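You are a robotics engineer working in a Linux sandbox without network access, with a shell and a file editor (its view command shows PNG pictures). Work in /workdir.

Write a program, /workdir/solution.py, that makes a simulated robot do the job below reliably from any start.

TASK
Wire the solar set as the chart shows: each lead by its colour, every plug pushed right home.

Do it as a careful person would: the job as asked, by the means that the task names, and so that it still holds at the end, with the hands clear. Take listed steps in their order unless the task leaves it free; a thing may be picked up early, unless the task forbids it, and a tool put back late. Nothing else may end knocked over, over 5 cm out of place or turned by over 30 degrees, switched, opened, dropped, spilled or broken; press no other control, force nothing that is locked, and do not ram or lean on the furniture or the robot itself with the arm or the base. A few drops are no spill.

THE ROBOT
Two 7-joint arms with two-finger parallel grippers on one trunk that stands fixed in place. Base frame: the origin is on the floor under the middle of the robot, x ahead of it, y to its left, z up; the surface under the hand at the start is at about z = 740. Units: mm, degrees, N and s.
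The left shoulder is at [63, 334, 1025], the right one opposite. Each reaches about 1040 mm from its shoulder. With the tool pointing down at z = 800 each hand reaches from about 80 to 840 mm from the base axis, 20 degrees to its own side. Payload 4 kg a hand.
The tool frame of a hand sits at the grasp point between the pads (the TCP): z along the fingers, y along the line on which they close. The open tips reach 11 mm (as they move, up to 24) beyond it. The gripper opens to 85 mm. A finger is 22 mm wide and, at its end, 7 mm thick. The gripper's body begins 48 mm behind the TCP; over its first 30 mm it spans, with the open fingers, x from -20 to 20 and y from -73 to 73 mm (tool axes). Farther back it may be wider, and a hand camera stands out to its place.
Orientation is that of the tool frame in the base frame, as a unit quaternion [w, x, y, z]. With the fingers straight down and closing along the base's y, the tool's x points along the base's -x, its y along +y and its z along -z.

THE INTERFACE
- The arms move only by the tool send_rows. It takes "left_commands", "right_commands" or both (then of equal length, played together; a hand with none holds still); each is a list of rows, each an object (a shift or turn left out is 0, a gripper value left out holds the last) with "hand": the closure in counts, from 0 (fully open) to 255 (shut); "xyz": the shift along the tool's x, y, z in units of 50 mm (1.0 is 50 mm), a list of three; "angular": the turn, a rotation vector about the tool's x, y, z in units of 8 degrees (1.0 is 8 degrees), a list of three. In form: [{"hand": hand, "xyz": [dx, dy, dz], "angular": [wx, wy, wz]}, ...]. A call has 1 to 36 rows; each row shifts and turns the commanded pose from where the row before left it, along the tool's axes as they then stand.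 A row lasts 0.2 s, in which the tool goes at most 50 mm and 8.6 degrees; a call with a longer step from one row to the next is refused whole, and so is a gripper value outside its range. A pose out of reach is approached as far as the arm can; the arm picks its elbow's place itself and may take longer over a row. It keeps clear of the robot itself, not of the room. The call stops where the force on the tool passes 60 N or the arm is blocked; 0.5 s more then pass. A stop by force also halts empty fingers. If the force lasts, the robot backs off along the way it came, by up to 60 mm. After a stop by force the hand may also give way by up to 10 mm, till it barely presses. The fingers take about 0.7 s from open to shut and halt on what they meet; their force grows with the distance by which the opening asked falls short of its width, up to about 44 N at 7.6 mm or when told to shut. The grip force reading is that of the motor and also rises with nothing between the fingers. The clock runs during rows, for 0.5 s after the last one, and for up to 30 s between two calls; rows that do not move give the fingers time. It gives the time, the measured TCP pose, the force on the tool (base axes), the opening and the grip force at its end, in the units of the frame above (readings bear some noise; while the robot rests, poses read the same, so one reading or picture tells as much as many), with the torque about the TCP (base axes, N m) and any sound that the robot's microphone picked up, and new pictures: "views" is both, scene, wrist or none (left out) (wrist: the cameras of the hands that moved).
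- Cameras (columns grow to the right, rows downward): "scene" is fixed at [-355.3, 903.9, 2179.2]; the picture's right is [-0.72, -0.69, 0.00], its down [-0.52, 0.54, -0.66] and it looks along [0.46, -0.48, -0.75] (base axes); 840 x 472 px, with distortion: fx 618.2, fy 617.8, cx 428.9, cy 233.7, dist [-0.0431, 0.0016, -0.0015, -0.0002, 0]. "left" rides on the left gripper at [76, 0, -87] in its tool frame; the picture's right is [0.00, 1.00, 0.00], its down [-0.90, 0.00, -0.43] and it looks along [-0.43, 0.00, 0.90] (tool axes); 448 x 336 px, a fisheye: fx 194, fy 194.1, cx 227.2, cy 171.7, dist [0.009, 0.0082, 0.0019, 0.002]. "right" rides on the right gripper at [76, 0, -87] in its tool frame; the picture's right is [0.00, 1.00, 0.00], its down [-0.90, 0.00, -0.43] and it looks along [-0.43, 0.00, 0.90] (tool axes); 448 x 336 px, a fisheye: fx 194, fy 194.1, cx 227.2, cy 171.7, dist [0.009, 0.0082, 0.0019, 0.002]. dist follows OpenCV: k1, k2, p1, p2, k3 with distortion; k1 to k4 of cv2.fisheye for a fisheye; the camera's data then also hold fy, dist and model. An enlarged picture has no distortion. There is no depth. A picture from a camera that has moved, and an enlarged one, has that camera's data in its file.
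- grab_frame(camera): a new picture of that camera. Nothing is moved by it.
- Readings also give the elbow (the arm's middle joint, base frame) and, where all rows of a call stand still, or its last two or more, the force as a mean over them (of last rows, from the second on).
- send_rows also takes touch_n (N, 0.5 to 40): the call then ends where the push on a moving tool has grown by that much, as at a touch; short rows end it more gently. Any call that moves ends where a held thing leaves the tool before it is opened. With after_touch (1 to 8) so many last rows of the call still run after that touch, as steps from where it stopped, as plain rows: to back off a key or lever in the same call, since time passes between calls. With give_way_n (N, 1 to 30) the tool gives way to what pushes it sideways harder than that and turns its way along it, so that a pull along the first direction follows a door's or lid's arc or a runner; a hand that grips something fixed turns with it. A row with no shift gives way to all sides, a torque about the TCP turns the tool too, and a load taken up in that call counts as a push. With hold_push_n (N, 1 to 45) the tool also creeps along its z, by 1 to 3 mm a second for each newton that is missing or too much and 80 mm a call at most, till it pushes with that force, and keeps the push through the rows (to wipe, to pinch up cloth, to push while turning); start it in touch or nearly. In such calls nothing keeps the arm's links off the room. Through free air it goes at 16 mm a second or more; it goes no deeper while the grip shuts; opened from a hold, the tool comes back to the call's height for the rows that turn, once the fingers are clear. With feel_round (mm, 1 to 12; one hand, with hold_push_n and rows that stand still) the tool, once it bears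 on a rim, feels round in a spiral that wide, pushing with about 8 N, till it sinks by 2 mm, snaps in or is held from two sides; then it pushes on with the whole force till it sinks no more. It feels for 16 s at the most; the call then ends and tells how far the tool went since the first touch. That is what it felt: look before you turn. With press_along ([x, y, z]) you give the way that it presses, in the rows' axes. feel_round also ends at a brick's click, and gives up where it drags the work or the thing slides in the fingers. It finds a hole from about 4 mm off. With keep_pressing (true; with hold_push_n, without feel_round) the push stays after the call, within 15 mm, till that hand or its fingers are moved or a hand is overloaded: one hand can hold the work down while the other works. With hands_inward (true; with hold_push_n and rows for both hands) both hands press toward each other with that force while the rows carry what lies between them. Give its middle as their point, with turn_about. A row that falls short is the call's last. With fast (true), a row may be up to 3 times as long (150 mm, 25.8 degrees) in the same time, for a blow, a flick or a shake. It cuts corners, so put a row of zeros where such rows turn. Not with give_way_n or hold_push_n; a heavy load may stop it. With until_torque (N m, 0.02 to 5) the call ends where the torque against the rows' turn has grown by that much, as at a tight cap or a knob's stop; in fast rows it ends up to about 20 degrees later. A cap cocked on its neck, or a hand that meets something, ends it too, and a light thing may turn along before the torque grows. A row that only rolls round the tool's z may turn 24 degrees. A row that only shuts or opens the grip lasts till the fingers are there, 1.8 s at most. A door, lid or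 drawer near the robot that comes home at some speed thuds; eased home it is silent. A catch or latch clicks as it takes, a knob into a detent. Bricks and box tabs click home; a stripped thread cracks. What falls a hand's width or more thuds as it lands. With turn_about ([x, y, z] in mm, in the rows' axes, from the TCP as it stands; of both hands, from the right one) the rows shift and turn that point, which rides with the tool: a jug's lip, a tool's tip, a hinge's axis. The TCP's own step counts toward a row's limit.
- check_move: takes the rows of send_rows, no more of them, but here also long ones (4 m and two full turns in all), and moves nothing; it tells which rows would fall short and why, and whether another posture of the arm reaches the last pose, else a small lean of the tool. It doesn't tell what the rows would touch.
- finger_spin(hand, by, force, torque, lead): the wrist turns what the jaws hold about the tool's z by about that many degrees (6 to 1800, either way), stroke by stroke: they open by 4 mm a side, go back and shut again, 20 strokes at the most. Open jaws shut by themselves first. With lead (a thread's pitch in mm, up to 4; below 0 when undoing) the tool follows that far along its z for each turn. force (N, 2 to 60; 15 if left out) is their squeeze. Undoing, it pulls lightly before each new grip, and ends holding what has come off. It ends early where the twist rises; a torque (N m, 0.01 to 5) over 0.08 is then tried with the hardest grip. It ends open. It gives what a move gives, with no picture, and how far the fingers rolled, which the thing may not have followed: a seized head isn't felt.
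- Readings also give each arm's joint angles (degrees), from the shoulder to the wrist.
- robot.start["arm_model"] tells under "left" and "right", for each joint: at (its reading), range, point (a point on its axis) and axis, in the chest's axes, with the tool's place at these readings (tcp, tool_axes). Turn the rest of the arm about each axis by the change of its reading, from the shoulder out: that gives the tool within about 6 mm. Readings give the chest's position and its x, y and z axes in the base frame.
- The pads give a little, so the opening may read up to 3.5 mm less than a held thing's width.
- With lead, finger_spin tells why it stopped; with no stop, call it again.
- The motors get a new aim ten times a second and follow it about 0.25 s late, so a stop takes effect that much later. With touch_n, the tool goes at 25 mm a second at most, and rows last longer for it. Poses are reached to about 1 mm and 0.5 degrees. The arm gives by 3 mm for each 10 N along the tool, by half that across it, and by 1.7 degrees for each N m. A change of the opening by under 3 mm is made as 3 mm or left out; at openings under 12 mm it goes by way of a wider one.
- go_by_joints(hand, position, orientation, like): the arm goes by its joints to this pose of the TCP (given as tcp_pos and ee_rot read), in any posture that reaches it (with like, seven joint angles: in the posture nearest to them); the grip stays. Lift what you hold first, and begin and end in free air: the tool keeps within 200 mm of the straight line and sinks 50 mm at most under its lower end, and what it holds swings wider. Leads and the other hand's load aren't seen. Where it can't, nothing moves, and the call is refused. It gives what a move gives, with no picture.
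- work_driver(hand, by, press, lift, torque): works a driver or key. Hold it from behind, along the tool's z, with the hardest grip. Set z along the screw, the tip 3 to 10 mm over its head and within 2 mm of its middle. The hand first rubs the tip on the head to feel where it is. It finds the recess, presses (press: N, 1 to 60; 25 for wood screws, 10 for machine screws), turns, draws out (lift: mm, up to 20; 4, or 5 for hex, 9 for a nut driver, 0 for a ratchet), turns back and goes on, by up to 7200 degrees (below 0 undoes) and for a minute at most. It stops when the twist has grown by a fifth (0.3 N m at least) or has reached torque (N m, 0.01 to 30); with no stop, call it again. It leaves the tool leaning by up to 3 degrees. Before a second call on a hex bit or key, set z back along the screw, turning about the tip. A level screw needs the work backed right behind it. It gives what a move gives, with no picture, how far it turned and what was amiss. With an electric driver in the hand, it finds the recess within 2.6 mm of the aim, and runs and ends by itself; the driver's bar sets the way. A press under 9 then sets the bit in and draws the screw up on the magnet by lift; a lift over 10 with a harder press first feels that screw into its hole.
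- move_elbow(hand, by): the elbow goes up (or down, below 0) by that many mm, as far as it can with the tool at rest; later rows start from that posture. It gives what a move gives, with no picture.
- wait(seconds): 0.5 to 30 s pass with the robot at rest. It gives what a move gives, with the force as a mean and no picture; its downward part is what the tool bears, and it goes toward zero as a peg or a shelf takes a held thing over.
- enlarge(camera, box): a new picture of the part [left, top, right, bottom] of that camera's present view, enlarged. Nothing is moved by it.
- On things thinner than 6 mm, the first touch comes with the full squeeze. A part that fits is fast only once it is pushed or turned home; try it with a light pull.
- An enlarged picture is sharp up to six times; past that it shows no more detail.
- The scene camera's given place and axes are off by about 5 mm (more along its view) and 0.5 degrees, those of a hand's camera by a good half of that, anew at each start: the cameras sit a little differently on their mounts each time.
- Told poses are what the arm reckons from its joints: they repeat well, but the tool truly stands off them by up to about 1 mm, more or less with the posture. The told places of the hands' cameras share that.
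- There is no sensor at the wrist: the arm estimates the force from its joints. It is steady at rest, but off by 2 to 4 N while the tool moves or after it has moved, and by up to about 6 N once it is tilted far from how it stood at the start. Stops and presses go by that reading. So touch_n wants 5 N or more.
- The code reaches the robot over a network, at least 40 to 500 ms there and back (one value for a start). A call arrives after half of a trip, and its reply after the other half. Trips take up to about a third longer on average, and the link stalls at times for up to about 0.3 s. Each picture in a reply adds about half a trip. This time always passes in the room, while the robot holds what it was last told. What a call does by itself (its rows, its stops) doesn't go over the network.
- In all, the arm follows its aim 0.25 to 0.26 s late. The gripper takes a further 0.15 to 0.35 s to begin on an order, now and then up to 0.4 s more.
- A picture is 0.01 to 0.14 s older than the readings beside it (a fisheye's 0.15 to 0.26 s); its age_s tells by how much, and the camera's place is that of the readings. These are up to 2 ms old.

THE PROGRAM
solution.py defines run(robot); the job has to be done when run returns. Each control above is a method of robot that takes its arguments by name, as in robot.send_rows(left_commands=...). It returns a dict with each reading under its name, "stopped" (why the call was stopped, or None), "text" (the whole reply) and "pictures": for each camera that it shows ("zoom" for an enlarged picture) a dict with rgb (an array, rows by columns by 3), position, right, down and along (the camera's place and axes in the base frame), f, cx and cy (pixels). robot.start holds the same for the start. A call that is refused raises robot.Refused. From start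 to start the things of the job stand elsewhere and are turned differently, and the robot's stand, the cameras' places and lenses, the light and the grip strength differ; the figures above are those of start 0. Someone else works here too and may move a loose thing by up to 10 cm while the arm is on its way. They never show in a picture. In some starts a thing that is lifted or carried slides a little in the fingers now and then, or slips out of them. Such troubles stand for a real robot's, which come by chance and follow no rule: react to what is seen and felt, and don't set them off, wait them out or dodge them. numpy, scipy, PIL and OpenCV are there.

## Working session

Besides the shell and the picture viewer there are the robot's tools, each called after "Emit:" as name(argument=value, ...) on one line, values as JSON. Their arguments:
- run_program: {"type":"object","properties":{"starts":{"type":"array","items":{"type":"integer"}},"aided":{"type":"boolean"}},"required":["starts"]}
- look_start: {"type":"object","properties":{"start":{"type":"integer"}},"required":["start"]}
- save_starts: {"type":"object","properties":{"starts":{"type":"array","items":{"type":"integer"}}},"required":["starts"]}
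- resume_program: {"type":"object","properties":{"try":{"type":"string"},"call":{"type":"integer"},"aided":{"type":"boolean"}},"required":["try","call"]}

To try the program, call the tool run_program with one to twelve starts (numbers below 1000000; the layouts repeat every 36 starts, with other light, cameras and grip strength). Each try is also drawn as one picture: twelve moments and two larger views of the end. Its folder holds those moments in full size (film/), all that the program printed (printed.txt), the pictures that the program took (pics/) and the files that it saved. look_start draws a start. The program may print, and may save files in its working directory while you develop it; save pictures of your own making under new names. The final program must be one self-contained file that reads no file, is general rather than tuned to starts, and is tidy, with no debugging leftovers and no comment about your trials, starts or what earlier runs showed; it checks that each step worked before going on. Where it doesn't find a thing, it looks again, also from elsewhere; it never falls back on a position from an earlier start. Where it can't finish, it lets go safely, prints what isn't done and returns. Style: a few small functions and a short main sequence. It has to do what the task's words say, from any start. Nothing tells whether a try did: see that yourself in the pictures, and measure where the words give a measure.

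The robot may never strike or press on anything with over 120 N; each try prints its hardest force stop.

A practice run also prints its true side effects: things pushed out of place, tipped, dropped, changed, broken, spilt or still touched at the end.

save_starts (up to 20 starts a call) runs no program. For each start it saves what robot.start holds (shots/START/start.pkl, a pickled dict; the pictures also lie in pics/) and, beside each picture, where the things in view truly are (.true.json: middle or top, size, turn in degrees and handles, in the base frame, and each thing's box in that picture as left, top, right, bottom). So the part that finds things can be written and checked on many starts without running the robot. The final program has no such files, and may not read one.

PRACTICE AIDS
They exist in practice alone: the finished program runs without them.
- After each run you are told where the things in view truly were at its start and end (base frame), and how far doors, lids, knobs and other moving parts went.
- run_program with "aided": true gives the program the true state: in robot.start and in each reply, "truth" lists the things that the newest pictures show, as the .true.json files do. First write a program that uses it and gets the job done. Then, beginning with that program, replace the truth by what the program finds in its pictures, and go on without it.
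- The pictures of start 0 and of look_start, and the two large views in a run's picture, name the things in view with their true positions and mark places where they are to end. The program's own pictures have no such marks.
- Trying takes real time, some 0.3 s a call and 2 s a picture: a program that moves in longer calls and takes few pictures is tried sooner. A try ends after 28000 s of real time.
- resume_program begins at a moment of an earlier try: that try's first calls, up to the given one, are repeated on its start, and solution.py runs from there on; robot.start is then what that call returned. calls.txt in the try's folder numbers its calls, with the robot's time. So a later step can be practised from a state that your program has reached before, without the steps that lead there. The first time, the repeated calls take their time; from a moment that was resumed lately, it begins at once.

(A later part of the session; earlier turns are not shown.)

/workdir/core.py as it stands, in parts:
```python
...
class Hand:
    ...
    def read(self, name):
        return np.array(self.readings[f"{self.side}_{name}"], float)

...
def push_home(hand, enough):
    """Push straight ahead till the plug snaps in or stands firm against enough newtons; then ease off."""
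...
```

```bash
cd /workdir && wc -l core.py dev.py && cat core.py | sed -n 1,430p
```

```text
  927 core.py
   45 dev.py
  972 total
"""Wire the solar set: eight plugs into eight sockets, all found with the hand cameras."""
from contextlib import suppress
from dataclasses import dataclass, field
from functools import cached_property
from itertools import product

import cv2
import numpy as np
from scipy.ndimage import maximum_filter
from scipy.spatial.transform import Rotation

# ---- What the chart and the labels say ----
CHART = {"PANEL": "yellow", "PUMP": "blue", "LAMP": "white", "BATTERY": "red"}  # in working order
PORTS = ("BATTERY", "PANEL", "PUMP", "LAMP")  # on the controller, from left to right

# ---- Sizes (mm) ----
TABLE = 740.0
SOCKET_Z = TABLE + 40
HOUSINGS = {"PANEL": [(0, 47, 80), (30, 102, 250)], "BATTERY": [(0, 60, 115)], "LAMP": [(0, 41, 190)],
            "PUMP": [(0, 60, 155)], "CONTROLLER": [(0, 30, 76)]}  # about a socket: front, half width, height
PLUG_HALF, PIN_END = 8.0, 24.0  # from the middle of a plug
STATION = 5  # the step in which a cable is followed
LONG_HOLD = 130  # a plug that is farther from the fingers is dragged, not lifted
CROSSING = 280  # how far a hand works on the other's side
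FINGER_TIP = 24.0  # beyond the TCP
OPEN, NARROW, SHUT = 170, 200, 255  # gripper counts: 28, 18 and 0 mm
BODY_WIDTHS, CABLE_WIDTHS = (14, 16.25), (0.8, 5)  # openings that tell what the fingers hold
PITCH = 25.0  # the fingers lean forward, which keeps the hand clear of the housings
ELBOW_OUT = [-60, 35, -85, 105, 40, 70, 150]  # a posture that leaves the wrist room to turn
X, Y, Z = np.eye(3)


class Trouble(Exception):
    """A step did not work."""


@dataclass
class Plug:
    colour: str
    middle: np.ndarray
    yaw: float
    score: float


@dataclass
class Socket:
    name: str
    housing: str
    place: np.ndarray
    filled: tuple = None  # by which hand, in which pose

    @property
    def colour(self):
        return CHART[self.name]


@dataclass
class Bench:
    origin: np.ndarray  # the foot of the controller's front, at its middle
    sockets: list
    views: list = field(default_factory=list)  # of the latest survey
    tried: list = field(default_factory=list)  # where the fingers have lately closed in vain
    idle: int = 0  # rounds since a socket was last filled; the means vary with it

    @property
    def empty(self):
        return [socket for socket in self.sockets if not socket.filled]


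# ---- Geometry ----

def turn(axis, degrees):
    return Rotation.from_rotvec(np.radians(degrees) * axis).as_matrix()


def heading(yaw):
    return turn(Z, yaw) @ X


def tool_axes(yaw=0.0, pitch=0.0):
    """Fingers down, leaning by pitch toward the heading yaw; the camera is behind them."""
    return turn(Z, yaw) @ turn(Y, -pitch) @ np.diag([-1.0, 1.0, -1.0])


def grid(xs, ys, z):
    x, y = np.meshgrid(xs, ys, indexing="ij")
    return np.stack([x, y, np.full(x.shape, z)], axis=-1)


def arc(x, radius, start, end, n, power=1.0):
    """Points round the x axis, at angles from straight up; a power under 1 squares them off."""
    angles = np.radians(np.linspace(start, end, n))
    points = np.stack([0 * angles, np.sin(angles), np.cos(angles)], axis=1)
    return x * X + radius * np.sign(points) * np.abs(points) ** power


def circle(radius, n):
    return arc(0, radius, 0, 360, n + 1)[:-1]


def segments(*curves):
    return np.concatenate([np.stack([curve[:-1], curve[1:]], axis=1) for curve in curves])


def pad_edges():
    """The two finger pads at the opening OPEN, in the tool frame."""
    line, curves = np.linspace, []
    for side in (1, -1):
        curves += [line([x, side * y, -12.3], [x, side * y, 19.4], 7)
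                   for x, y in ((11, 14.2), (11, 15.75), (11, 20.8), (-11, 14.2))]
        curves += [line([11, side * 15.75, z], [11, side * 20.8, z], 6) for z in (-13.3, 20.4)]
        curves += [line([11, side * 14.2, 20.4], [-11, side * 14.2, 20.4], 4)]
    return segments(*curves)


def lying_edges():
    """What shows of a plug from above; x runs toward its pin."""
    line = np.linspace
    curves = [line([14.5, -6, 5], [14.5, 6, 5], 5), line([-14.7, -5, 3], [-14.7, 5, 3], 5),
              line([-23.6, -2, 1], [-23.6, 2, 1], 3)]
    for side in (1, -1):
        curves += [line([-12, side * 7.85, 0], [12, side * 7.85, 0], 8),
                   line([-15.7, side * 4.2, 0], [-22.6, side * 3.25, 0], 4)]
    return segments(*curves)


def held_edges():
    """What shows of a plug in the fingers, seen from behind."""
    line = np.linspace
    curves = [arc(-14.7, 4.3, -95, 95, 13), arc(-23.6, 2.05, -80, 80, 6),
              arc(-14.7, 5.95, -120, 120, 15, 0.5), arc(12.6, 7.85, -55, 55, 15, 0.5)]
    for side in (1, -1):
        curves += [line([-15.7, side * 4.2, 0], [-22.6, side * 3.25, 0], 4),
                   line([-7.8, side * 7.85, 1.6], [12.6, side * 7.85, 1.6], 6),
                   arc(-12, 7.85, side * 80, side * 135, 6, 0.5)]
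    return segments(*curves)


def ring_edges():
    return segments(arc(0, 8.0, 0, 360, 25), arc(0, 3.2, 0, 360, 17))


def in_housing(points, sockets, margin=0.0):
    """Whether any of the points lies within a housing."""
    for socket in sockets:
        x, y, _ = (points - socket.place).T
        for front, half, height in HOUSINGS[socket.housing]:
            if np.any((x > front - margin) & (abs(y) < half + margin) & (points[:, 2] < TABLE + height)):
                return True
    return False


# ---- Pictures ----

def ramp(value, low, high):
    return np.clip((value - low) / (high - low), 0, 1)


def sample(image, pixels):
    flat = pixels.reshape(-1, 2).astype(np.float32)
    padded = np.pad(flat, ((0, -len(flat) % 1000), (0, 0))).reshape(-1, 1000, 2)
    values = cv2.remap(image, padded, None, cv2.INTER_LINEAR)
    return values.reshape(-1, *image.shape[2:])[:len(flat)].reshape(pixels.shape[:-1] + image.shape[2:])


def peaks(image, size, least):
    return [tuple(p) for p in np.argwhere((image == maximum_filter(image, size)) & (image > least))]


class View:
    """A picture with its camera, sampled at points in space."""

    def __init__(self, picture, position, table=None):
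        self.data, self.position, self.table = picture, position, table
        self.axes = np.array([picture["right"], picture["down"], picture["along"]])
        self.log = np.log(picture["rgb"].astype(np.float32) + 8)

    def project(self, points):
        x, y, z = np.moveaxis((points - self.position) @ self.axes.T, -1, 0)
        if self.data.get("model") == "fisheye":
            radius = np.hypot(x, y) + 1e-9
            angle = np.arctan2(radius, z)
            scale = angle * np.polyval([*self.data["dist"][::-1], 1], angle ** 2) / radius
        else:
            scale = 1 / np.maximum(z, 1e-3)
        f = self.data["f"]
        return np.stack([self.data["cx"] + f * x * scale,
                         self.data["cy"] + self.data.get("fy", f) * y * scale], axis=-1)

    def at(self, image, points):
        return sample(image, self.project(points))

    def shows(self, colour, points):
        return self.at(self.colours[colour], points)

    @cached_property
    def colours(self):
        """How much each pixel (0 to 1) is of each colour, judged against the table's colour."""
        r, g, b = np.moveaxis(cv2.GaussianBlur(self.log, (0, 0), 0.6) - self.table, -1, 0)
        red, blue, light = r - g, b - g, (r + g + b) / 3
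        cool = blue - red
        deep_blue = ramp(cool, 0.7, 1.0) * ramp(blue, 0.25, 0.45)
        pale = ramp(cool, 0.15, 0.35) * ramp(-cool, -1.0, -0.75) * ramp(light, -0.4, -0.1)
        yellow = ramp(-blue - red, 0.15, 0.4) * np.maximum(ramp(-cool, -0.1, 0.1), ramp(light, 0, 0.2))
        return {"red": ramp(red, 0.2, 0.5) * ramp(blue, -0.3, -0.1),
                "yellow": yellow,
                "blue": deep_blue,
                "green": ramp(-blue - red, 0.15, 0.3) * ramp(cool, 0.3, 0.45),
                "white": pale * (1 - yellow) * (1 - cv2.dilate(deep_blue, np.ones((5, 5)))),  # blue things have pale fringes
                "dark": ramp(-light, 0.3, 0.9)}

    def other_leads(self, colour):
        return np.max([self.colours[other] for other in CHART.values() if other != colour], axis=0)

    def match(self, edges, gap):
        """How well (0 to 1) each set of edges lies on steps of colour."""
        a, b = np.moveaxis(self.project(edges), -2, 0)
        across = (b - a)[..., ::-1] * [1, -1]
        across *= gap / (np.linalg.norm(across, axis=-1, keepdims=True) + 1e-6)
        image = cv2.GaussianBlur(self.log, (0, 0), gap / 1.5)
        step = np.linalg.norm(sample(image, (a + b) / 2 + across) - sample(image, (a + b) / 2 - across), axis=-1)
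        return np.mean(step / (step + 0.4), axis=-1)

    def fit(self, edges, middle, axes, shifts, turns=(0, 0, 0), frame=None):
        """The middle and the axes at which a shape matches best, and how well it does.

        The search spans the shifts along the rows of frame (by default right, down and along
        the line of sight) and the turns about the shape's own axes.
        """
        if frame is None:
            sight = (middle - self.position) / np.linalg.norm(middle - self.position)
            down = np.cross(sight, self.axes[0])
            down /= np.linalg.norm(down)
            frame = np.array([np.cross(down, sight), down, sight])
        rng, spans = np.random.default_rng(0), np.array([*shifts, *turns], float)
        tries = rng.uniform(-1, 1, (12000, 6)) * rng.uniform(0.1, 1, (12000, 1)) * spans
        for gap, spread in zip((5, 3, 2, 1.3, 1, 1), (0.12, 0.08, 0.05, 0.03, 0.015, 0)):
            middles = middle + tries[:, :3] @ frame
            turned = axes @ Rotation.from_rotvec(tries[:, 3:], degrees=True).as_matrix()
            score = self.match(middles[:, None, None] + edges @ turned.transpose(0, 2, 1)[:, None], gap)
            order = np.argsort(0.02 * np.sum((tries / (spans + 1e-9)) ** 2, axis=1) - score)[:20]
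            a, b, c = tries[order[rng.integers(20, size=(3, 800))]]
            noise = spread * spans * rng.normal(size=(800, 6))
            mixed = a + (0.6 * (b - c) + noise) * rng.uniform(size=(800, 1))
            tries = np.clip(np.vstack([tries[order], mixed]), -spans, spans)
        return middles[order[0]], turned[order[0]], score[order[0]]


# ---- The hands ----

class Hand:
    """One arm with its camera. Both hands share the dict of the latest readings."""

    def __init__(self, robot, side, readings):
        self.robot, self.side, self.readings = robot, side, readings
        self.sign = 1 if side == "left" else -1
        self.shoulder = np.add(robot.start["arm_model"][side]["point"][1], readings["chest position"])
        self.camera = robot.start["pictures"][side]
        self.mount = self.axes.T @ (self.camera["position"] - self.place)
        self.optics = np.array([self.camera[k] for k in ("right", "down", "along")]) @ self.axes
        self.table = None  # the table's colour to this camera

    def read(self, name):
        return np.array(self.readings[f"{self.side}_{name}"], float)

    @property
    def place(self):
        return self.read("tcp_pos")

    @property
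    def axes(self):
        return Rotation.from_quat(np.roll(self.read("ee_rot"), -1)).as_matrix()

    def rows(self, poses, step=np.inf, swing=np.inf):
        place, axes, rows = self.place, self.axes, []
        for goal, goal_axes in poses:
            spin = Rotation.from_matrix(axes.T @ goal_axes).as_rotvec(degrees=True)
            n = 1 + int(max(np.linalg.norm(goal - place) / step, np.linalg.norm(spin) / swing))
            for i in range(n):
                now = axes @ turn(spin, i / n)
                rows.append({"xyz": list(now.T @ (goal - place) / n / 50), "angular": list(spin / n / 8)})
            place, axes = goal, goal_axes
        return rows

    def send(self, rows, **options):
        for i in range(0, len(rows), 36):
            reply = self.robot.send_rows(**{f"{self.side}_commands": rows[i:i + 36]}, **options)
            self.readings.update(reply)
            if reply["stopped"]:
                break
        return reply

    def reaches(self, *poses):
        """Whether the hand can go through the poses without stretching the arm out."""
        wrists = [place - 310 * axes[:, 2] for place, axes in poses]
        if max(np.linalg.norm(wrist - self.shoulder) for wrist in wrists) > 705:
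            return False
        return "fall short" not in self.robot.check_move(**{f"{self.side}_commands": self.rows(poses)})["text"]

    def move(self, *poses, step=40.0, **options):
        """Go through the poses in straight lines and come to rest at the last."""
        reply = self.send(self.rows(poses, step, 8.0) + [{}], **options)
        if not reply["stopped"] and np.linalg.norm(self.place - poses[-1][0]) > 3:
            reply = self.send(self.rows(poses[-1:], step, 8.0) + [{}], **options)
        if reply["stopped"] or np.linalg.norm(self.place - poses[-1][0]) > 6:
            raise Trouble(f"the {self.side} hand did not get there ({reply['stopped']})")

    def shift(self, by):
        """Shift the arm's aim slowly, whatever holds the hand back."""
        n = 1 + int(np.linalg.norm(by) / 3)
        return self.send([{"xyz": list(self.axes.T @ by / n / 50)}] * n + [{}, {}])

    def go_by_joints(self, place, axes):
        quaternion = np.roll(Rotation.from_matrix(axes).as_quat(), 1)
        try:
            self.readings.update(self.robot.go_by_joints(
                hand=self.side, position=list(place), orientation=list(quaternion), like=ELBOW_OUT))
        except self.robot.Refused as refusal:
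            raise Trouble(f"the {self.side} hand has no way there") from refusal

    def travel(self, place, axes):
        """Go to a pose high over the table, in another posture if the joints call for it."""
        if not self.reaches((place, axes)):
            self.go_by_joints(place, axes)
        self.move((place, axes))

    def grip(self, counts):
        self.send([{"hand": counts}, {}])
        return float(self.read("opening"))

    def look(self, point=None, size=90):
        """A picture of the hand's camera: the whole view, or enlarged about a point."""
        position = self.place + self.axes @ self.mount
        if point is None:
            return View(self.robot.grab_frame(camera=self.side)["pictures"][self.side], position, self.table)
        lens = dict(self.camera, **dict(zip(("right", "down", "along"), self.optics @ self.axes.T)))
        corner = View(lens, position).project(point) - size / 2
        left, top = np.clip(corner, 0, np.subtract(self.camera["rgb"].shape[1::-1], size)).astype(int).tolist()
        reply = self.robot.enlarge(camera=self.side, box=[left, top, left + size, top + size])
        return View(reply["pictures"]["zoom"], position, self.table)

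    def camera_at(self, position, pitch):
        """The pose of the hand that puts its camera at that position."""
        axes = tool_axes(0, pitch)
        return position - axes @ self.mount, axes


def calibrate(hand):
    """Find where the camera truly sits on the hand, from the look of the two finger pads."""
    hand.grip(OPEN)
    view = hand.look(hand.place + hand.axes @ [10, 0, 5])
    seen, _, score = view.fit(pad_edges(), hand.place, hand.axes, (12, 12, 12))
    hand.mount = hand.mount - hand.axes.T @ (seen - hand.place)
    note("CAL", hand.side, hand.mount, round(score, 2))


def park(hand, origin):
    hand.go_by_joints(origin + [-200, hand.sign * 450, 280], tool_axes(0, 15))


def lookouts(hands, origin, attempt):
    """Bring the cameras to four places along the table in turn; each attempt has its own."""
    shift = ((0, 0, 0), (-30, 60, -30), (-30, -60, -30))[attempt % 3]
    for hand in hands:
        for side in (375, 125):
            hand.travel(*hand.camera_at(origin + [-170, hand.sign * side, 290] + shift, 7))
            yield hand
        park(hand, origin)


# ---- Finding the sockets ----

def find_controller(hands):
    """The foot of the green controller's front, at its middle."""
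    for x, y in ((400, 130), (460, 220), (340, 220)):
        for hand in hands:
            hand.travel(np.array([x, hand.sign * y, 1020.0]), tool_axes(0, 28))
        found = []
        for hand in hands:
            view = hand.look()
            near = grid(np.arange(x + 20, x + 130, 5), hand.sign * y + np.arange(-200, 200, 5), TABLE)
            view.table = hand.table = np.median(view.at(view.log, near), axis=(0, 1))
            points = grid(np.arange(400, 900, 2), np.arange(-400, 400, 2), TABLE)
            green = view.shows("green", points) > 0.5
            count, labels, stats, _ = cv2.connectedComponentsWithStats(green.astype(np.uint8))
            if count > 1 and stats[1:, 4].max() > 1000:
                blob = points[labels == 1 + stats[1:, 4].argmax()]
                foot = blob[blob[:, 0] < blob[:, 0].min() + 20]
                found.append([np.percentile(foot[:, 0], 10) - 8, np.mean(foot[:, 1]), TABLE])
        if found:
            return np.mean(found, axis=0)
    raise Trouble("no controller in sight")


def rings_in(view, origin):
    """Empty sockets in a picture, each as (place, colour of its housing): a pale ring round a hole."""
    points = grid(origin[0] + np.arange(-25, 25.0), view.position[1] + np.arange(-170, 170, 0.5), SOCKET_Z)
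    grey = view.log.mean(axis=2)
    hole = np.mean([view.at(grey, points + d) for d in circle(1, 3)], axis=0)
    ring = np.array([view.at(grey, points + d) for d in circle(4.9, 10)])
    score = (ring.mean(axis=0) - 1.5 * ring.std(axis=0) - hole) * (hole > 1)
    for peak in peaks(score, (51, 61), 0.9):
        around = {c: view.shows(c, points[peak] + circle(12, 12)).mean() for c in ("red", "blue", "green")}
        colour = max(around, key=around.get)
        yield points[peak], colour if around[colour] > 0.4 else "pale"


def look_for_rings(hands, origin, attempt):
    for hand in lookouts(hands, origin, attempt):
        yield from rings_in(hand.look(np.array([origin[0], hand.place[1], SOCKET_Z]), 200), origin)


def find_bench(hands):
    """The row of housings with its eight sockets."""
    origin, seen = find_controller(hands), []
    labels = [(name, "CONTROLLER") for name in PORTS] + [(name, name) for name in ("BATTERY", "PUMP", "PANEL", "LAMP")]
    for hand in hands:
        park(hand, origin)
    for attempt in range(3):
        seen += look_for_rings(hands, origin, attempt)
        face, rows = np.median([place[0] for place, _ in seen] or origin[0]), {"green": [], "red": [], "blue": [], "pale": []}
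        for (x, y, _), colour in seen:
            if abs(x - face) < 7 and all(abs(y - other) > 20 for other in sum(rows.values(), [])):
                rows[colour].append(y)
        note("RINGS", origin.round(), [(float(face), float(y.round(1)), c) for c in rows for y in sorted(rows[c])[::-1]])
        if [len(row) for row in rows.values()] == [4, 1, 1, 2]:
            ys = [y for row in rows.values() for y in sorted(row, reverse=True)]
            sockets = [Socket(*label, np.array([face, y, SOCKET_Z])) for label, y in zip(labels, ys)]
            return Bench(np.array([face, *origin[1:]]), sockets)
    raise Trouble("not all sockets are in sight")
```

```bash
cd /workdir && cat core.py | sed -n 430,900p; cat dev.py
```

```text
    raise Trouble("not all sockets are in sight")


# ---- Finding the plugs ----

def hidden(view, point, sockets):
    """Whether the line of sight to a point of the table meets a housing or a seated plug."""
    line = point + np.linspace(0, 0.5, 60)[:, None] * (view.position - point)
    seated = [socket.place - 18 * X for socket in sockets if socket.filled]
    return in_housing(line, sockets) or any((abs(line - m) < [26, 13, 10]).all(axis=1).any() for m in seated)


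def plugs_in(view, colour, xs, ys, sockets):
    """Plugs of a colour that lie on that part of the table."""
    points = grid(np.arange(*xs, 2), np.arange(*ys, 2), TABLE + PLUG_HALF + 2)
    filled = cv2.GaussianBlur(view.shows(colour, points), (0, 0), 2.5)
    body = grid([-11, -5, 0, 5, 11], [-5, 0, 5], 2).reshape(-1, 3)
    beside = np.array([[x, y, 0] for x in (-12, 0, 12) for y in (-16, 16)] + [[27, y, 0] for y in (-5, 5)])
    sleeve, cable = np.array([[-19, 0, 1], [-22, 0, 1]]), np.array([[-28, 0, 0], [-32, 0, -1]])
    yaws = np.arange(-180, 180, 10.0)
    turns = np.array([turn(Z, yaw).T for yaw in yaws])
    for peak in peaks(filled + 1e-6 * points[..., 0], 10, 0.55):
        if hidden(view, points[peak], sockets):
            continue
        middles = points[peak] + grid(np.arange(-8, 9, 2), np.arange(-8, 9, 2), -2).reshape(-1, 3)

        def share(what, spots):
            return view.shows(what, middles[:, None, None] + spots @ turns).mean(axis=-1)

        score = (share(colour, body) - share(colour, beside)
                 + 0.3 * (share("dark", sleeve) - share(colour, sleeve) + share(colour, cable)))
        i, j = np.unravel_index(score.argmax(), score.shape)
        if score[i, j] > 0.75:
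            yield Plug(colour, middles[i], yaws[j], score[i, j])


def find_plugs(hands, bench):
    """The loose plugs that are still to be put in."""
    bench.views = [hand.look() for hand in lookouts(hands, bench.origin, bench.idle)]
    wanted, found, plugs = [socket.colour for socket in bench.empty], [], []
    for view, colour in product(bench.views, set(wanted)):
        xs, ys = bench.origin[0] + [-320, 130], view.position[1] + [-300, 300]
        for plug in plugs_in(view, colour, xs, ys, bench.sockets):
            plug.score -= abs(plug.middle[1] - view.position[1]) / 1500
            found.append(plug)
    for plug in sorted(found, key=lambda plug: -plug.score):
        if plug.colour in wanted and all(np.linalg.norm(plug.middle - p.middle) > 14 for p in plugs):
            wanted.remove(plug.colour)
            plugs.append(plug)
    return plugs


def looks_at(hand, point):
    """Pictures of a point from above: from straight before it, then from either side."""
    for side in (0, 110, -110):
        with suppress(Trouble):
            hand.travel(*hand.camera_at(np.array([point[0] - 70, point[1] + hand.sign * side, TABLE + 290]), 15))
            yield hand.look(point, 190)


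def look_closely(hand, plug, bench):
    """The plug again, from close by, and the picture that shows it best."""
    found, (x, y, _) = [], plug.middle
    for view in looks_at(hand, plug.middle - 15 * heading(plug.yaw)):
        found += [(near.score - np.linalg.norm(near.middle - plug.middle) / 50, near, view)
                  for near in plugs_in(view, plug.colour, (x - 40, x + 40), (y - 40, y + 40), bench.sockets)]
        if any(score > 0.95 for score, _, _ in found):
            break
    if not found:
        raise Trouble(f"the {plug.colour} plug is not where it was")
    _, best, view = max(found, key=lambda entry: entry[0])
    middle, axes, score = view.fit(lying_edges(), best.middle, turn(Z, best.yaw), (6, 6, 0), (0, 0, 30), np.eye(3))
    return Plug(plug.colour, middle, np.degrees(np.arctan2(axes[1, 0], axes[0, 0])), score), view


def crowding(view, image, point, yaw, along, across):
    """How much (0 to 1) of the strips on both sides of a point is taken up by what the image marks."""
    strips = grid(np.arange(*along), np.concatenate([np.arange(*across), -np.arange(*across)]), 0)
    return view.at(image, point + strips @ turn(Z, yaw).T).mean()


def follow_lead(view, plug, length):
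    """Stations along a lead from its plug's middle on, as (point, heading to the plug, under another lead)."""
    own, others = cv2.GaussianBlur(view.colours[plug.colour], (0, 0), 1.2), view.other_leads(plug.colour)
    likely, ahead = np.maximum(own, 0.4 * others), np.arange(2, 19.0)
    point, yaw, stations = plug.middle, plug.yaw, []
    for way in np.arange(0, length, STATION):
        passed = point + np.arange(0, 10 if way == 0 else STATION)[:, None] * heading(yaw)
        stations.append((point, yaw, view.at(others * (1 - own), passed).max() > 0.5))
        if way >= PIN_END:
            yaws = yaw + np.arange(-30, 31, 3)
            backs = np.array([-heading(option) for option in yaws])
            score = view.at(likely, point + ahead[:, None, None] * backs).mean(axis=0) - abs(yaws - yaw) / 300
            if score.max() < 0.12:
                return stations[:-3]
            yaw = yaws[score.argmax()]
        point = point - STATION * heading(yaw) - Z * (point[2] > TABLE + 4) / 2
    return stations


def is_free(view, plug):
    """Whether no other lead lies where the fingers go, or across the plug or the cable near it."""
    crowd = crowding(view, view.other_leads(plug.colour), plug.middle, plug.yaw, (-15, 12), (0.5, 22))
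    under = [under for _, _, under in follow_lead(view, plug, 100)]
    note("   crowd", round(crowd, 3), "under", [i * STATION for i, u in enumerate(under) if u], len(under))
    return crowd < 0.03 and len(under) > 8 and not any(under)


def clear_spot(hand, bench, colour, near, least_x):
    """A bare place on the table about a point, within the hand's half and the middle."""
    others = [view.other_leads(colour) for view in bench.views]

    def cost(spot):
        view, image = min(zip(bench.views, others), key=lambda pair: abs(pair[0].position[1] - spot[1]))
        busy = crowding(view, image, spot, 0, (-36, 36, 2), (1, 36, 2))
        return busy + crowding(view, image, spot, 0, (-90, -36, 2), (1, 16, 2)) / 5 + np.linalg.norm(spot - near) / 6000

    xs = np.arange(bench.origin[0] - 80, max(least_x, bench.origin[0] - 200), -10)
    spots = grid(xs if len(xs) else [bench.origin[0] - 80], near[1] + np.arange(-160, 161, 10), TABLE + PLUG_HALF)
    return min(spots.reshape(-1, 3), key=lambda spot: cost(spot) + (hand.sign * spot[1] < -150))


# ---- Picking up and setting down ----

def hold_offset():
    """From a level plug's middle to the TCP: behind its front, the finger tips just off the table."""
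    lean = np.radians(PITCH)
    return np.array([-1 - FINGER_TIP * np.sin(lean), 0, FINGER_TIP * np.cos(lean) + 11 * np.sin(lean) + 1 - PLUG_HALF])


def holding(middle, plug_axes):
    """The pose of the hand that holds a plug so."""
    return middle + plug_axes @ hold_offset(), plug_axes @ tool_axes(0, PITCH)


def held_plug(hand):
    """The picture of the plug in the fingers, the plug's middle, its axes and by how much its nose dips."""
    view = hand.look(hand.place + hand.axes @ [0, 0, 18], 120)
    usual = hand.axes @ tool_axes(0, PITCH).T
    expected = hand.place - usual @ hold_offset()
    middle, axes, score = view.fit(held_edges(), expected, usual, (2, 12, 16), (8, 45, 5))
    dip = -np.degrees(np.arcsin(axes[:, 0] @ usual[:, 2]))
    note("   held", usual.T @ (middle - expected), "dip", round(dip, 1), round(score, 2), "at", middle, truth(hand))
    if score < 0.4:
        raise Trouble("no plug shows in the fingers")
    return view, middle, usual @ turn(Y, dip), dip


def raised(pose, height):
    return pose[0] + height * Z, pose[1]


def lowest_tip(pose):
    place, axes = pose
    return place[2] + FINGER_TIP * axes[2, 2] - 11 * abs(axes[2, 0])


def has_room(pose, sockets):
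    """Whether the fingers, the gripper's body and the camera keep off the housings."""
    outline = [(x, y, z) for xs, ys, zs in (((-11, 11), (-22, 0, 22), (20, -10)), ((-20, 20), (-55, 0, 55), (-48,)),
                                            ((-40, 0, 40, 100), (-45, 0, 45), (-78, -120)))
               for x, y, z in product(xs, ys, zs)]
    return not in_housing(pose[0] + outline @ pose[1].T, sockets, 4)


def lower(hand, pose):
    """Come straight down to a pose at the table, or as far as the hand gets."""
    reply = hand.send(hand.rows([pose], 4, 8.0) + [{}], touch_n=10)
    if reply["stopped"]:
        hand.shift(2 * Z)
    note("   lower", hand.place - pose[0], reply["stopped"])
    return hand.place[2] - pose[0][2]


def close_on(hand, widths):
    width = hand.grip(SHUT)
    note("   width", width)
    if not widths[0] < width < widths[1]:
        raise Trouble(f"the fingers closed to {width:.1f} mm")


def pick(hand, pose, counts, widths):
    """Close the fingers at a pose; what they hold has to be of the expected width."""
    hand.grip(counts)
    hand.move(raised(pose, 100), raised(pose, 50))
    if lower(hand, pose) > 6:
        raise Trouble("something lies under the fingers")
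    close_on(hand, widths)


def pick_plug(hand, plug, bench):
    """Take a plug by its body. Where its cable props it up, take it anew with the hand tipped to suit."""
    pick(hand, holding(plug.middle, turn(Z, plug.yaw)), OPEN, BODY_WIDTHS)
    for _ in range(3):
        _, middle, axes, dip = held_plug(hand)
        if -10 < dip < 12:
            return
        poses = (holding(middle, axes @ turn(Y, -spare)) for spare in (0, 8))
        pose = next((pose for pose in poses if has_room(pose, bench.sockets) and hand.reaches(pose)), None)
        if pose:
            hand.grip(OPEN)
            pose = raised(pose, max(0, TABLE + 1 - lowest_tip(pose)))
            hand.move(raised(pose, 6), step=5, touch_n=15)
            lower(hand, pose)
            close_on(hand, BODY_WIDTHS)
    raise Trouble(f"the {plug.colour} plug stands askew")


def holds_on(view, plug, bench):
    """Places to take a lead by, the best first: near the plug, but beyond the leads that lie on it."""
    points, yaws, under = zip(*follow_lead(view, plug, 320))
    others = view.other_leads(plug.colour)
    leads = np.maximum(others, view.colours[plug.colour] / 2)
    holds = []
    for i, (point, yaw) in enumerate(zip(points, yaws)):
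        way = i * STATION
        if not 10 <= way < 40:
            half = 12.5 if way < 10 else 6.5
            cost = (crowding(view, leads, point, yaw, (-16, 17), (half, half + 11))
                    + crowding(view, others, point, yaw, (-16, 17), (0.5, half))
                    + 0.5 * any(under[max(i - 4, 0):i + 4]) + 0.3 * any(under[i:i + 20]) + way / 2000
                    + sum(ramp(np.linalg.norm((point - place)[:2]), 60, 0) / 2 for place in bench.tried))
            holds.append((cost, way, point, yaw))
    holds.sort(key=lambda hold: hold[0])
    return [hold[1:] for hold in holds if hold[0] < holds[0][0] + 0.15 * (1 + bench.idle // 2)]


def drawn_back(point, yaw, way, bench):
    """Where a hold goes to draw out the cable before it; a long draw keeps over the table."""
    length, back = way + 30, -heading(yaw)
    ahead, behind = bench.origin[0] - point[0] - [70, 240]
    x = np.clip(length * back[0], min(behind, 0) if way > LONG_HOLD else -length, max(ahead, 0))
    return np.array([point[0] + x, point[1] + np.copysign(np.sqrt(length ** 2 - x ** 2), back[1]), TABLE + 70])


def pull_out(hand, plug, view, bench, near):
    """Take a lead where the fingers have room, draw its plug out from under the others and lay it down."""
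    view = next(looks_at(hand, follow_lead(view, plug, 100)[-1][0]), view)
    for (way, point, yaw), flip in product(holds_on(view, plug, bench), (0, 180)):
        grasp = np.array([*point[:2], TABLE + FINGER_TIP + 0.5]), tool_axes(yaw + flip)
        drawn = drawn_back(point, yaw, way, bench), grasp[1]
        if has_room(grasp, bench.sockets) and hand.reaches(raised(grasp, 100), grasp, drawn):
            note("   pull", point, round(yaw), flip, "way", way, "to", drawn[0])
            bench.tried.append(point)
            pick(hand, grasp, *((OPEN, BODY_WIDTHS) if way < 10 else (NARROW, CABLE_WIDTHS)))
            if way > LONG_HOLD:
                carry(hand, grasp, drawn)
                lower(hand, raised(drawn, -40))
            else:
                carry(hand, grasp, drawn, raised(drawn, 45 + way / 2))
                set_down(hand, plug, grasp, bench, near)
            return
    raise Trouble(f"the {hand.side} hand finds no hold on the {plug.colour} lead")


def carry(hand, grasp, *poses):
    """Take a lead through the poses. If it catches, bring it back to where it was grasped."""
    try:
        hand.move(*poses, step=20, touch_n=12)
    except Trouble as trouble:
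        if hand.read("opening") < CABLE_WIDTHS[0]:
            raise
        put_back(hand, grasp)
        raise Trouble("the lead has caught on something") from trouble


def put_back(hand, grasp):
    hand.move(raised(grasp, np.clip(hand.place[2] - grasp[0][2], 10, 90)), step=20, touch_n=20)
    lower(hand, raised(grasp, 1))


def set_down(hand, plug, grasp, bench, near):
    """Lay the plug that was taken up at the pose grasp on a bare spot, pointing roughly ahead."""
    free = np.linalg.norm(grasp[0] - plug.middle)
    for limit in (30, 60, 120, 180):
        yaw = np.clip(plug.yaw, -limit, limit)
        swing = turn(Z, yaw - plug.yaw)
        offset = swing @ (grasp[0] - plug.middle)
        spot = clear_spot(hand, bench, plug.colour, near, bench.origin[0] - 240 - offset[0])
        pose = spot + offset + 2 * Z, swing @ grasp[1]
        ahead = pose[0] + turn(Z, yaw) @ [free / 3, 0, 80 + free / 2], pose[1]
        if has_room(pose, bench.sockets) and hand.reaches(ahead, pose):
            note("   set down", spot, round(yaw))
            carry(hand, grasp, ahead)
            lower(hand, pose)
            return
    put_back(hand, grasp)
    raise Trouble(f"the {hand.side} hand can't lay the {plug.colour} plug down")


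def let_go(hand, bench):
    """Open the fingers, near the table if they hold something, and withdraw the hand."""
    if hand.read("grip_force") > 10 and hand.read("opening") > CABLE_WIDTHS[0] and hand.place[2] > TABLE + 70:
        lower(hand, (np.array([*hand.place[:2], TABLE + 35]), hand.axes))
    place, axes = hand.place, hand.axes
    clear = np.array([min(place[0], bench.origin[0] - 150), place[1], TABLE + 260]), axes
    for counts, way in ((OPEN, -axes[:, 2]), (OPEN, Z), (NARROW, -axes[:, 2])):
        hand.grip(counts)
        with suppress(Trouble):
            hand.move((place + 60 * way, axes), clear)
            return park(hand, bench.origin)
        hand.move((place + 10 * Z, axes), step=20)
    raise Trouble(f"the {hand.side} hand is caught")


# ---- Plugging in ----

def way_to(socket, plug, level):
    """The poses by which a plug goes from where it lies to the front of a socket."""
    lying, lane = turn(Z, plug.yaw), socket.place[0] - 130
    return [holding(plug.middle + lying @ [-25, 0, 12], lying),
            holding(np.array([min(plug.middle[0] - 25, lane), plug.middle[1], TABLE + 90]), lying),
            holding(socket.place + [-130, 0, 50], level),
            holding(socket.place + [-85, 0, 20], level),
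            holding(socket.place + [-48, 0, -3], level)]


def level_for(hand, plug, socket, bench):
    """The plug's axes at the socket, rolled about the round pin if the reach needs it; or None."""
    grasp = holding(plug.middle, turn(Z, plug.yaw))
    if has_room(grasp, bench.sockets) and min(hand.sign * plug.middle[1], hand.sign * socket.place[1]) > -CROSSING:
        for roll in (0, 15, 30):
            level = turn(X, -hand.sign * roll)
            if hand.reaches(raised(grasp, 100), grasp, *way_to(socket, plug, level), holding(socket.place, level)):
                return level
    return None


def aim(hand, socket, level):
    """The pose of the hand at which the pin's tip meets the socket, from a picture of both."""
    view, middle, axes, dip = held_plug(hand)
    if not -12 < dip < 22:
        raise Trouble(f"the {socket.colour} plug sits askew in the fingers")
    ring, _, score = view.fit(ring_edges(), socket.place, np.eye(3), (0, 8, 3), frame=np.eye(3))
    note("   ring", ring, round(score, 2))
    if score > 0.55:
        socket.place[1] = ring[1]
    carry = level @ axes.T
    return socket.place + carry @ (hand.place - middle - PIN_END * axes[:, 0]), carry @ hand.axes


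def push_home(hand, enough):
    """Push straight ahead till the plug snaps in or stands firm against enough newtons; then ease off."""
    start, rest, sent, snapped = hand.place, hand.read("ft_force"), 0, False
    while sent < 48:
        before, reply = hand.place, hand.shift(4 * X)
        sent, push = sent + 4, (rest - hand.read("ft_force"))[0]
        note("      push", round(push, 1), hand.place - start, "snap" * ("snap" in reply["text"]), reply["stopped"] or "")
        stalled = push > enough and hand.place[0] - before[0] < 0.6
        was_home, snapped = snapped, snapped or "snap" in reply["text"]
        if was_home or reply["stopped"] or push > 45 or (stalled and not snapped):
            break
    if not reply["stopped"]:
        hand.shift((hand.place[0] - start[0] - sent + 1) * X)
    note("      eased", rest - hand.read("ft_force"), hand.place - start)
    return snapped


def plug_in(hand, socket, level):
    """Push the plug in the fingers into the socket before it; after a miss, aim a little aside."""
    before = hand.place, hand.axes
    for attempt, (side, up) in enumerate(((0, 0), (0, 2), (0, -2), (0, 0), (2, 0), (-2, 0))):
        place, axes = aim(hand, socket, level)
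        place = place + level @ [0, side, up]
        hand.move((place - 9 * X, axes), step=8)
        for gap in (6, 4):
            hand.shift(place - gap * X - hand.place)
        if push_home(hand, 20 if attempt < 3 else 45):
            socket.filled = hand, (hand.place, hand.axes)
            return
        hand.move((hand.place - 15 * X, hand.axes), before, step=5)
    raise Trouble(f"the {socket.colour} plug does not go in")


def press_again(socket, bench):
    """Take a seated plug once more and push it right home: a tug on its cable lets it creep out."""
    hand, (place, axes) = socket.filled
    note("PRESS", hand.side, socket.name, socket.housing, hand.readings["t"], "call", hand.robot.n)
    try:
        hand.travel(np.array([bench.origin[0] - 150, place[1], TABLE + 260]), axes)
        hand.move((place - 3 * X - 60 * axes[:, 2], axes), (place - 3 * X - 25 * axes[:, 2], axes))
        hand.move((place - 3 * X, axes), step=5, touch_n=15)
        close_on(hand, (BODY_WIDTHS[0], 24))
        push_home(hand, 25)
    except Trouble as trouble:
        note("   TROUBLE", trouble)
        print(f"The {socket.colour} plug in the {socket.housing} could not be pressed again: {trouble}.")
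    hand.grip(OPEN)
    let_go(hand, bench)


# ---- The job ----

def next_job(plugs, bench):
    """The next plug and its socket: lead by lead, and first the end that has farther to go."""
    jobs = []
    for colour in CHART.values():
        empty = sorted((s for s in bench.empty if s.colour == colour), key=lambda s: s.housing == "CONTROLLER")
        ends = [plug for plug in plugs if plug.colour == colour]
        jobs += zip(sorted(ends, key=lambda plug: abs(plug.middle[1] - empty[0].place[1])), empty)
    if not jobs:
        raise Trouble("no loose plug is in sight")
    return jobs[bench.idle // 6 % len(jobs)]


def choose_hand(hands, plug, socket, bench, failed):
    """The nearer hand that can do the whole move, or else the one nearer to the plug; they take turns at failures."""
    near = [hand for hand in hands if hand.sign * plug.middle[1] > -CROSSING]
    near = [hand for hand in near if hand is not failed] or near
    ranked = sorted(near, key=lambda hand: -hand.sign * (plug.middle[1] + socket.place[1]))
    able = (hand for hand in ranked if level_for(hand, plug, socket, bench) is not None)
    return next(able, max(near, key=lambda hand: hand.sign * plug.middle[1]))


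def wire(hand, plug, socket, bench, level):
    """Take a plug to its socket and push it home, or else put it back."""
    bench.tried.append(plug.middle)
    pick_plug(hand, plug, bench)
    grasp, way = (hand.place, hand.axes), way_to(socket, plug, level)
    carry(hand, grasp, *way)
    try:
        plug_in(hand, socket, level)
    except Trouble:
        if hand.read("opening") > BODY_WIDTHS[0]:
            hand.move((hand.place - 15 * X, hand.axes), *way[:1:-1], step=20)
            put_back(hand, grasp)
        raise


def work_on(hand, plug, socket, bench):
    """Put a plug into its socket if it lies free and in reach; else lay it where it does."""
    plug, view = look_closely(hand, plug, bench)
    level = level_for(hand, plug, socket, bench)
    note("   close", plug.middle, round(plug.yaw), round(plug.score, 2), "level", level is not None and round(level[2, 1], 2), truth(hand, plug.middle))
    untried = all(np.linalg.norm(plug.middle - place) > 25 for place in bench.tried)
    if level is not None and (bench.idle % 6 > 3 or untried and is_free(view, plug)):
        wire(hand, plug, socket, bench, level)
    else:
        across = np.clip(plug.middle[1], socket.place[1] - 200, socket.place[1] + 200)
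        pull_out(hand, plug, view, bench, np.array([bench.origin[0] - 130, np.clip(across, -100, 100), TABLE]))
    hand.grip(OPEN)
    bench.tried.clear()


def check_sockets(hands, bench):
    """A socket whose hole shows has lost its plug."""
    for place, _ in look_for_rings(hands, bench.origin, 0):
        for socket in bench.sockets:
            if socket.filled and np.linalg.norm(place - socket.place) < 8:
                note("   LOST", socket.name, socket.housing)
                socket.filled = None


def wire_all(hands, bench):
    """Work on one plug at a time, each time from a fresh survey, and vary the means while no socket gets filled."""
    failed = None
    for _ in range(50):
        hand, to_do = None, len(bench.empty)
        try:
            plugs = find_plugs(hands, bench)
            note("PLUGS", [(p.colour[0], *p.middle[:2].round().astype(int).tolist(), int(p.yaw), round(float(p.score), 2)) for p in plugs])
            plug, socket = next_job(plugs, bench)
            hand = choose_hand(hands, plug, socket, bench, failed)
            note("JOB", hand.side, plug.colour, plug.middle, socket.name, socket.housing, hand.readings["t"], "call", hand.robot.n)
            work_on(hand, plug, socket, bench)
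            failed = None
        except Trouble as trouble:
            note("   TROUBLE", trouble)
            failed = hand
        if hand:
            let_go(hand, bench)


# ---- dev ----
import time as _t, pickle as _pk, sys as _sys, traceback as _tb
_S = {}
def note(*a):
    if 'log' in _S: print(*a, file=_S['log']); _S['log'].flush()
def truth(hand, near=None):
    t = _S.get('truth') if near is not None else hand.robot.last.get('truth')
    if not t: return ''
    t = t['things'] if isinstance(t, dict) else t
    ps = [p for p in t if p['name'].endswith('plug')]
    if not ps: return ''
    p = min(ps, key=lambda p: np.linalg.norm(np.array(p['centre']) - (hand.place if near is None else near)))
    return f"| true {np.array(p['centre'])} yaw {p['yaw'] + 90:.0f} tilt {p['tilt']}"
class _Robot:
    def __init__(self, robot):
        self._r = robot; self.start = robot.start; self.Refused = robot.Refused; self.n = 0; self.last = None
    def __getattr__(self, name):
        f = getattr(self._r, name)
        def call(**k):
            self.n += 1
            t0 = _t.time(); r = f(**k); self.last = r
            key = name + ('_touch' if 'touch_n' in k else ''); e = _S['times'].setdefault(key, [0, 0.0]); e[0] += 1; e[1] += _t.time() - t0
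            if r.get('stopped') and name != 'check_move': note('   STOP', self.n, r['stopped'], r.get('left_ft_force'), r.get('right_ft_force'))
            return r
        return call
_look = Hand.look
def _look2(self, *a, **k):
    v = _look(self, *a, **k)
    r = self.robot
    _S['truth'] = r.last.get('truth')
    _S['views'].append(dict(n=r.n, who=_sys._getframe(1).f_code.co_name, side=self.side, position=v.position, place=self.place, axes=self.axes,
        opening=float(self.read('opening')), table=self.table, data={k: x for k, x in v.data.items() if k != 'rgb'}, truth=r.last.get('truth'), mount=self.mount))
    _pk.dump(_S['views'], open('views.pkl', 'wb'))
    return v
Hand.look = _look2
_run = run
def run(robot):
    _S['log'] = open('log.txt', 'w'); _S['views'] = []; _S['times'] = {}; t0 = _t.time()
    np.set_printoptions(suppress=True, precision=1)
    _S['robot'] = _Robot(robot)
    try: _run(_S['robot'])
    except Exception: note('CRASH', _tb.format_exc()); print('CRASH')
    note('END', _S['robot'].last.get('t'), _S['robot'].n, round(_t.time() - t0), {k: (n, round(t)) for k, (n, t) in _S['times'].items()})
```

```bash
cd /workdir && sed -n 893,930p core.py; cat brief.sh; ls runs
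```

```text
            note("JOB", hand.side, plug.colour, plug.middle, socket.name, socket.housing, hand.readings["t"], "call", hand.robot.n)
            work_on(hand, plug, socket, bench)
            failed = None
        except Trouble as trouble:
            note("   TROUBLE", trouble)
            failed = hand
        if hand:
            let_go(hand, bench)
        bench.idle = 0 if len(bench.empty) < to_do else bench.idle + 1
        if not bench.empty:
            for socket in bench.sockets:
                press_again(socket, bench)
        if failed or not bench.empty:
            check_sockets(hands, bench)
        if not bench.empty or bench.idle >= 18:
            return


def run(robot):
    readings, bench = dict(robot.start), None
    hands = [Hand(robot, side, readings) for side in ("left", "right")]
    try:
        for hand in hands:
            calibrate(hand)
        bench = find_bench(hands)
        wire_all(hands, bench)
    except (Trouble, robot.Refused) as trouble:
        note("   GAVE UP", trouble)
        print(f"Stopped: {trouble}.")
        for hand in hands:
            hand.grip(OPEN)
    if bench is None:
        print("Not done: no plug is in.")
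    for socket in bench.empty if bench else []:
        print(f"Not done: the {socket.colour} plug is not in the {socket.name} socket of the {socket.housing}.")
#!/bin/bash
# brief.sh RUN : the log without the survey lines, pushes in one line
python - "$1" <<'P'
import sys,re
out=[];push=[]
for l in open(f'runs/{sys.argv[1]}/log.txt'):
    l=l.rstrip()
    if l.startswith(('PLUGS','CAL','RINGS')): continue
    m=re.match(r'\s+push (\S+) \[\s*(\S+)\s+(\S+)\s+(\S+?)\s*\] (snap)?',l)
    if m: push.append(f"{float(m[1]):.0f}@{m[2]}{'!' if m[5] else ''}"); continue
    if push: out[-1]+=' | push '+' '.join(push); push=[]
    l=re.sub(r'\s+',' ',l).replace('[ ','[').replace('the force on the tool changed by as much as was asked','TOUCH'); l=re.sub(r'; the commanded pose[^)\[]*','',l)
    if l.startswith(' lower') and l.endswith('None'): continue
    if l.startswith((' width',' ring',' eased')): out[-1]+=' ;'+l; continue
    out.append(l)
print('\n'.join(x[:260] for x in out))
P
002_start1
004_start2
005_start2
006_start2
007_start0
007_start1
007_start10
007_start11
007_start2
007_start3
007_start4
007_start5
007_start6
007_start7
007_start8
007_start9
008_start2
009_start2
010_start1
011_start1
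012_start0
012_start1
012_start2
013_start2
014_start3
014_start4
014_start5
014_start7
014_start8
014_start9
015_start4
016_start13
016_start14
016_start5
016_start8
017_start0
018_start0
018_start1
018_start2
018_start3
019_start1
019_start10
019_start11
019_start12
019_start13
019_start3
019_start4
019_start5
019_start6
019_start7
019_start8
019_start9
020_start1
020_start14
020_start15
020_start16
020_start17
020_start18
020_start19
020_start20
020_start21
020_start22
020_start3
020_start9
021_start18
021_start19
021_start23
021_start24
021_start25
021_start26
021_start27
021_start28
021_start29
021_start3
021_start30
021_start31
```

```bash
cd /workdir && python - <<'P'
s=open('core.py').read()
s=s.replace("push_home(hand, 25)","push_home(hand, 18)")
s=s.replace("return stations[:-3]","return stations[:max(len(stations) - 3, 1)]")
s=s.replace("if -10 < dip < 12:","if -11 < dip < 15:")
open('core.py','w').write(s)
P
cat core.py dev.py > solution.py; python -c "import solution"; diff core.py tmp/core_v4.py
```

```text
524c524
<                 return stations[:max(len(stations) - 3, 1)]
---
>                 return stations[:-3]
625c625
<         if -11 < dip < 15:
---
>         if -10 < dip < 12:
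813c813
<         push_home(hand, 18)
---
>         push_home(hand, 25)
```

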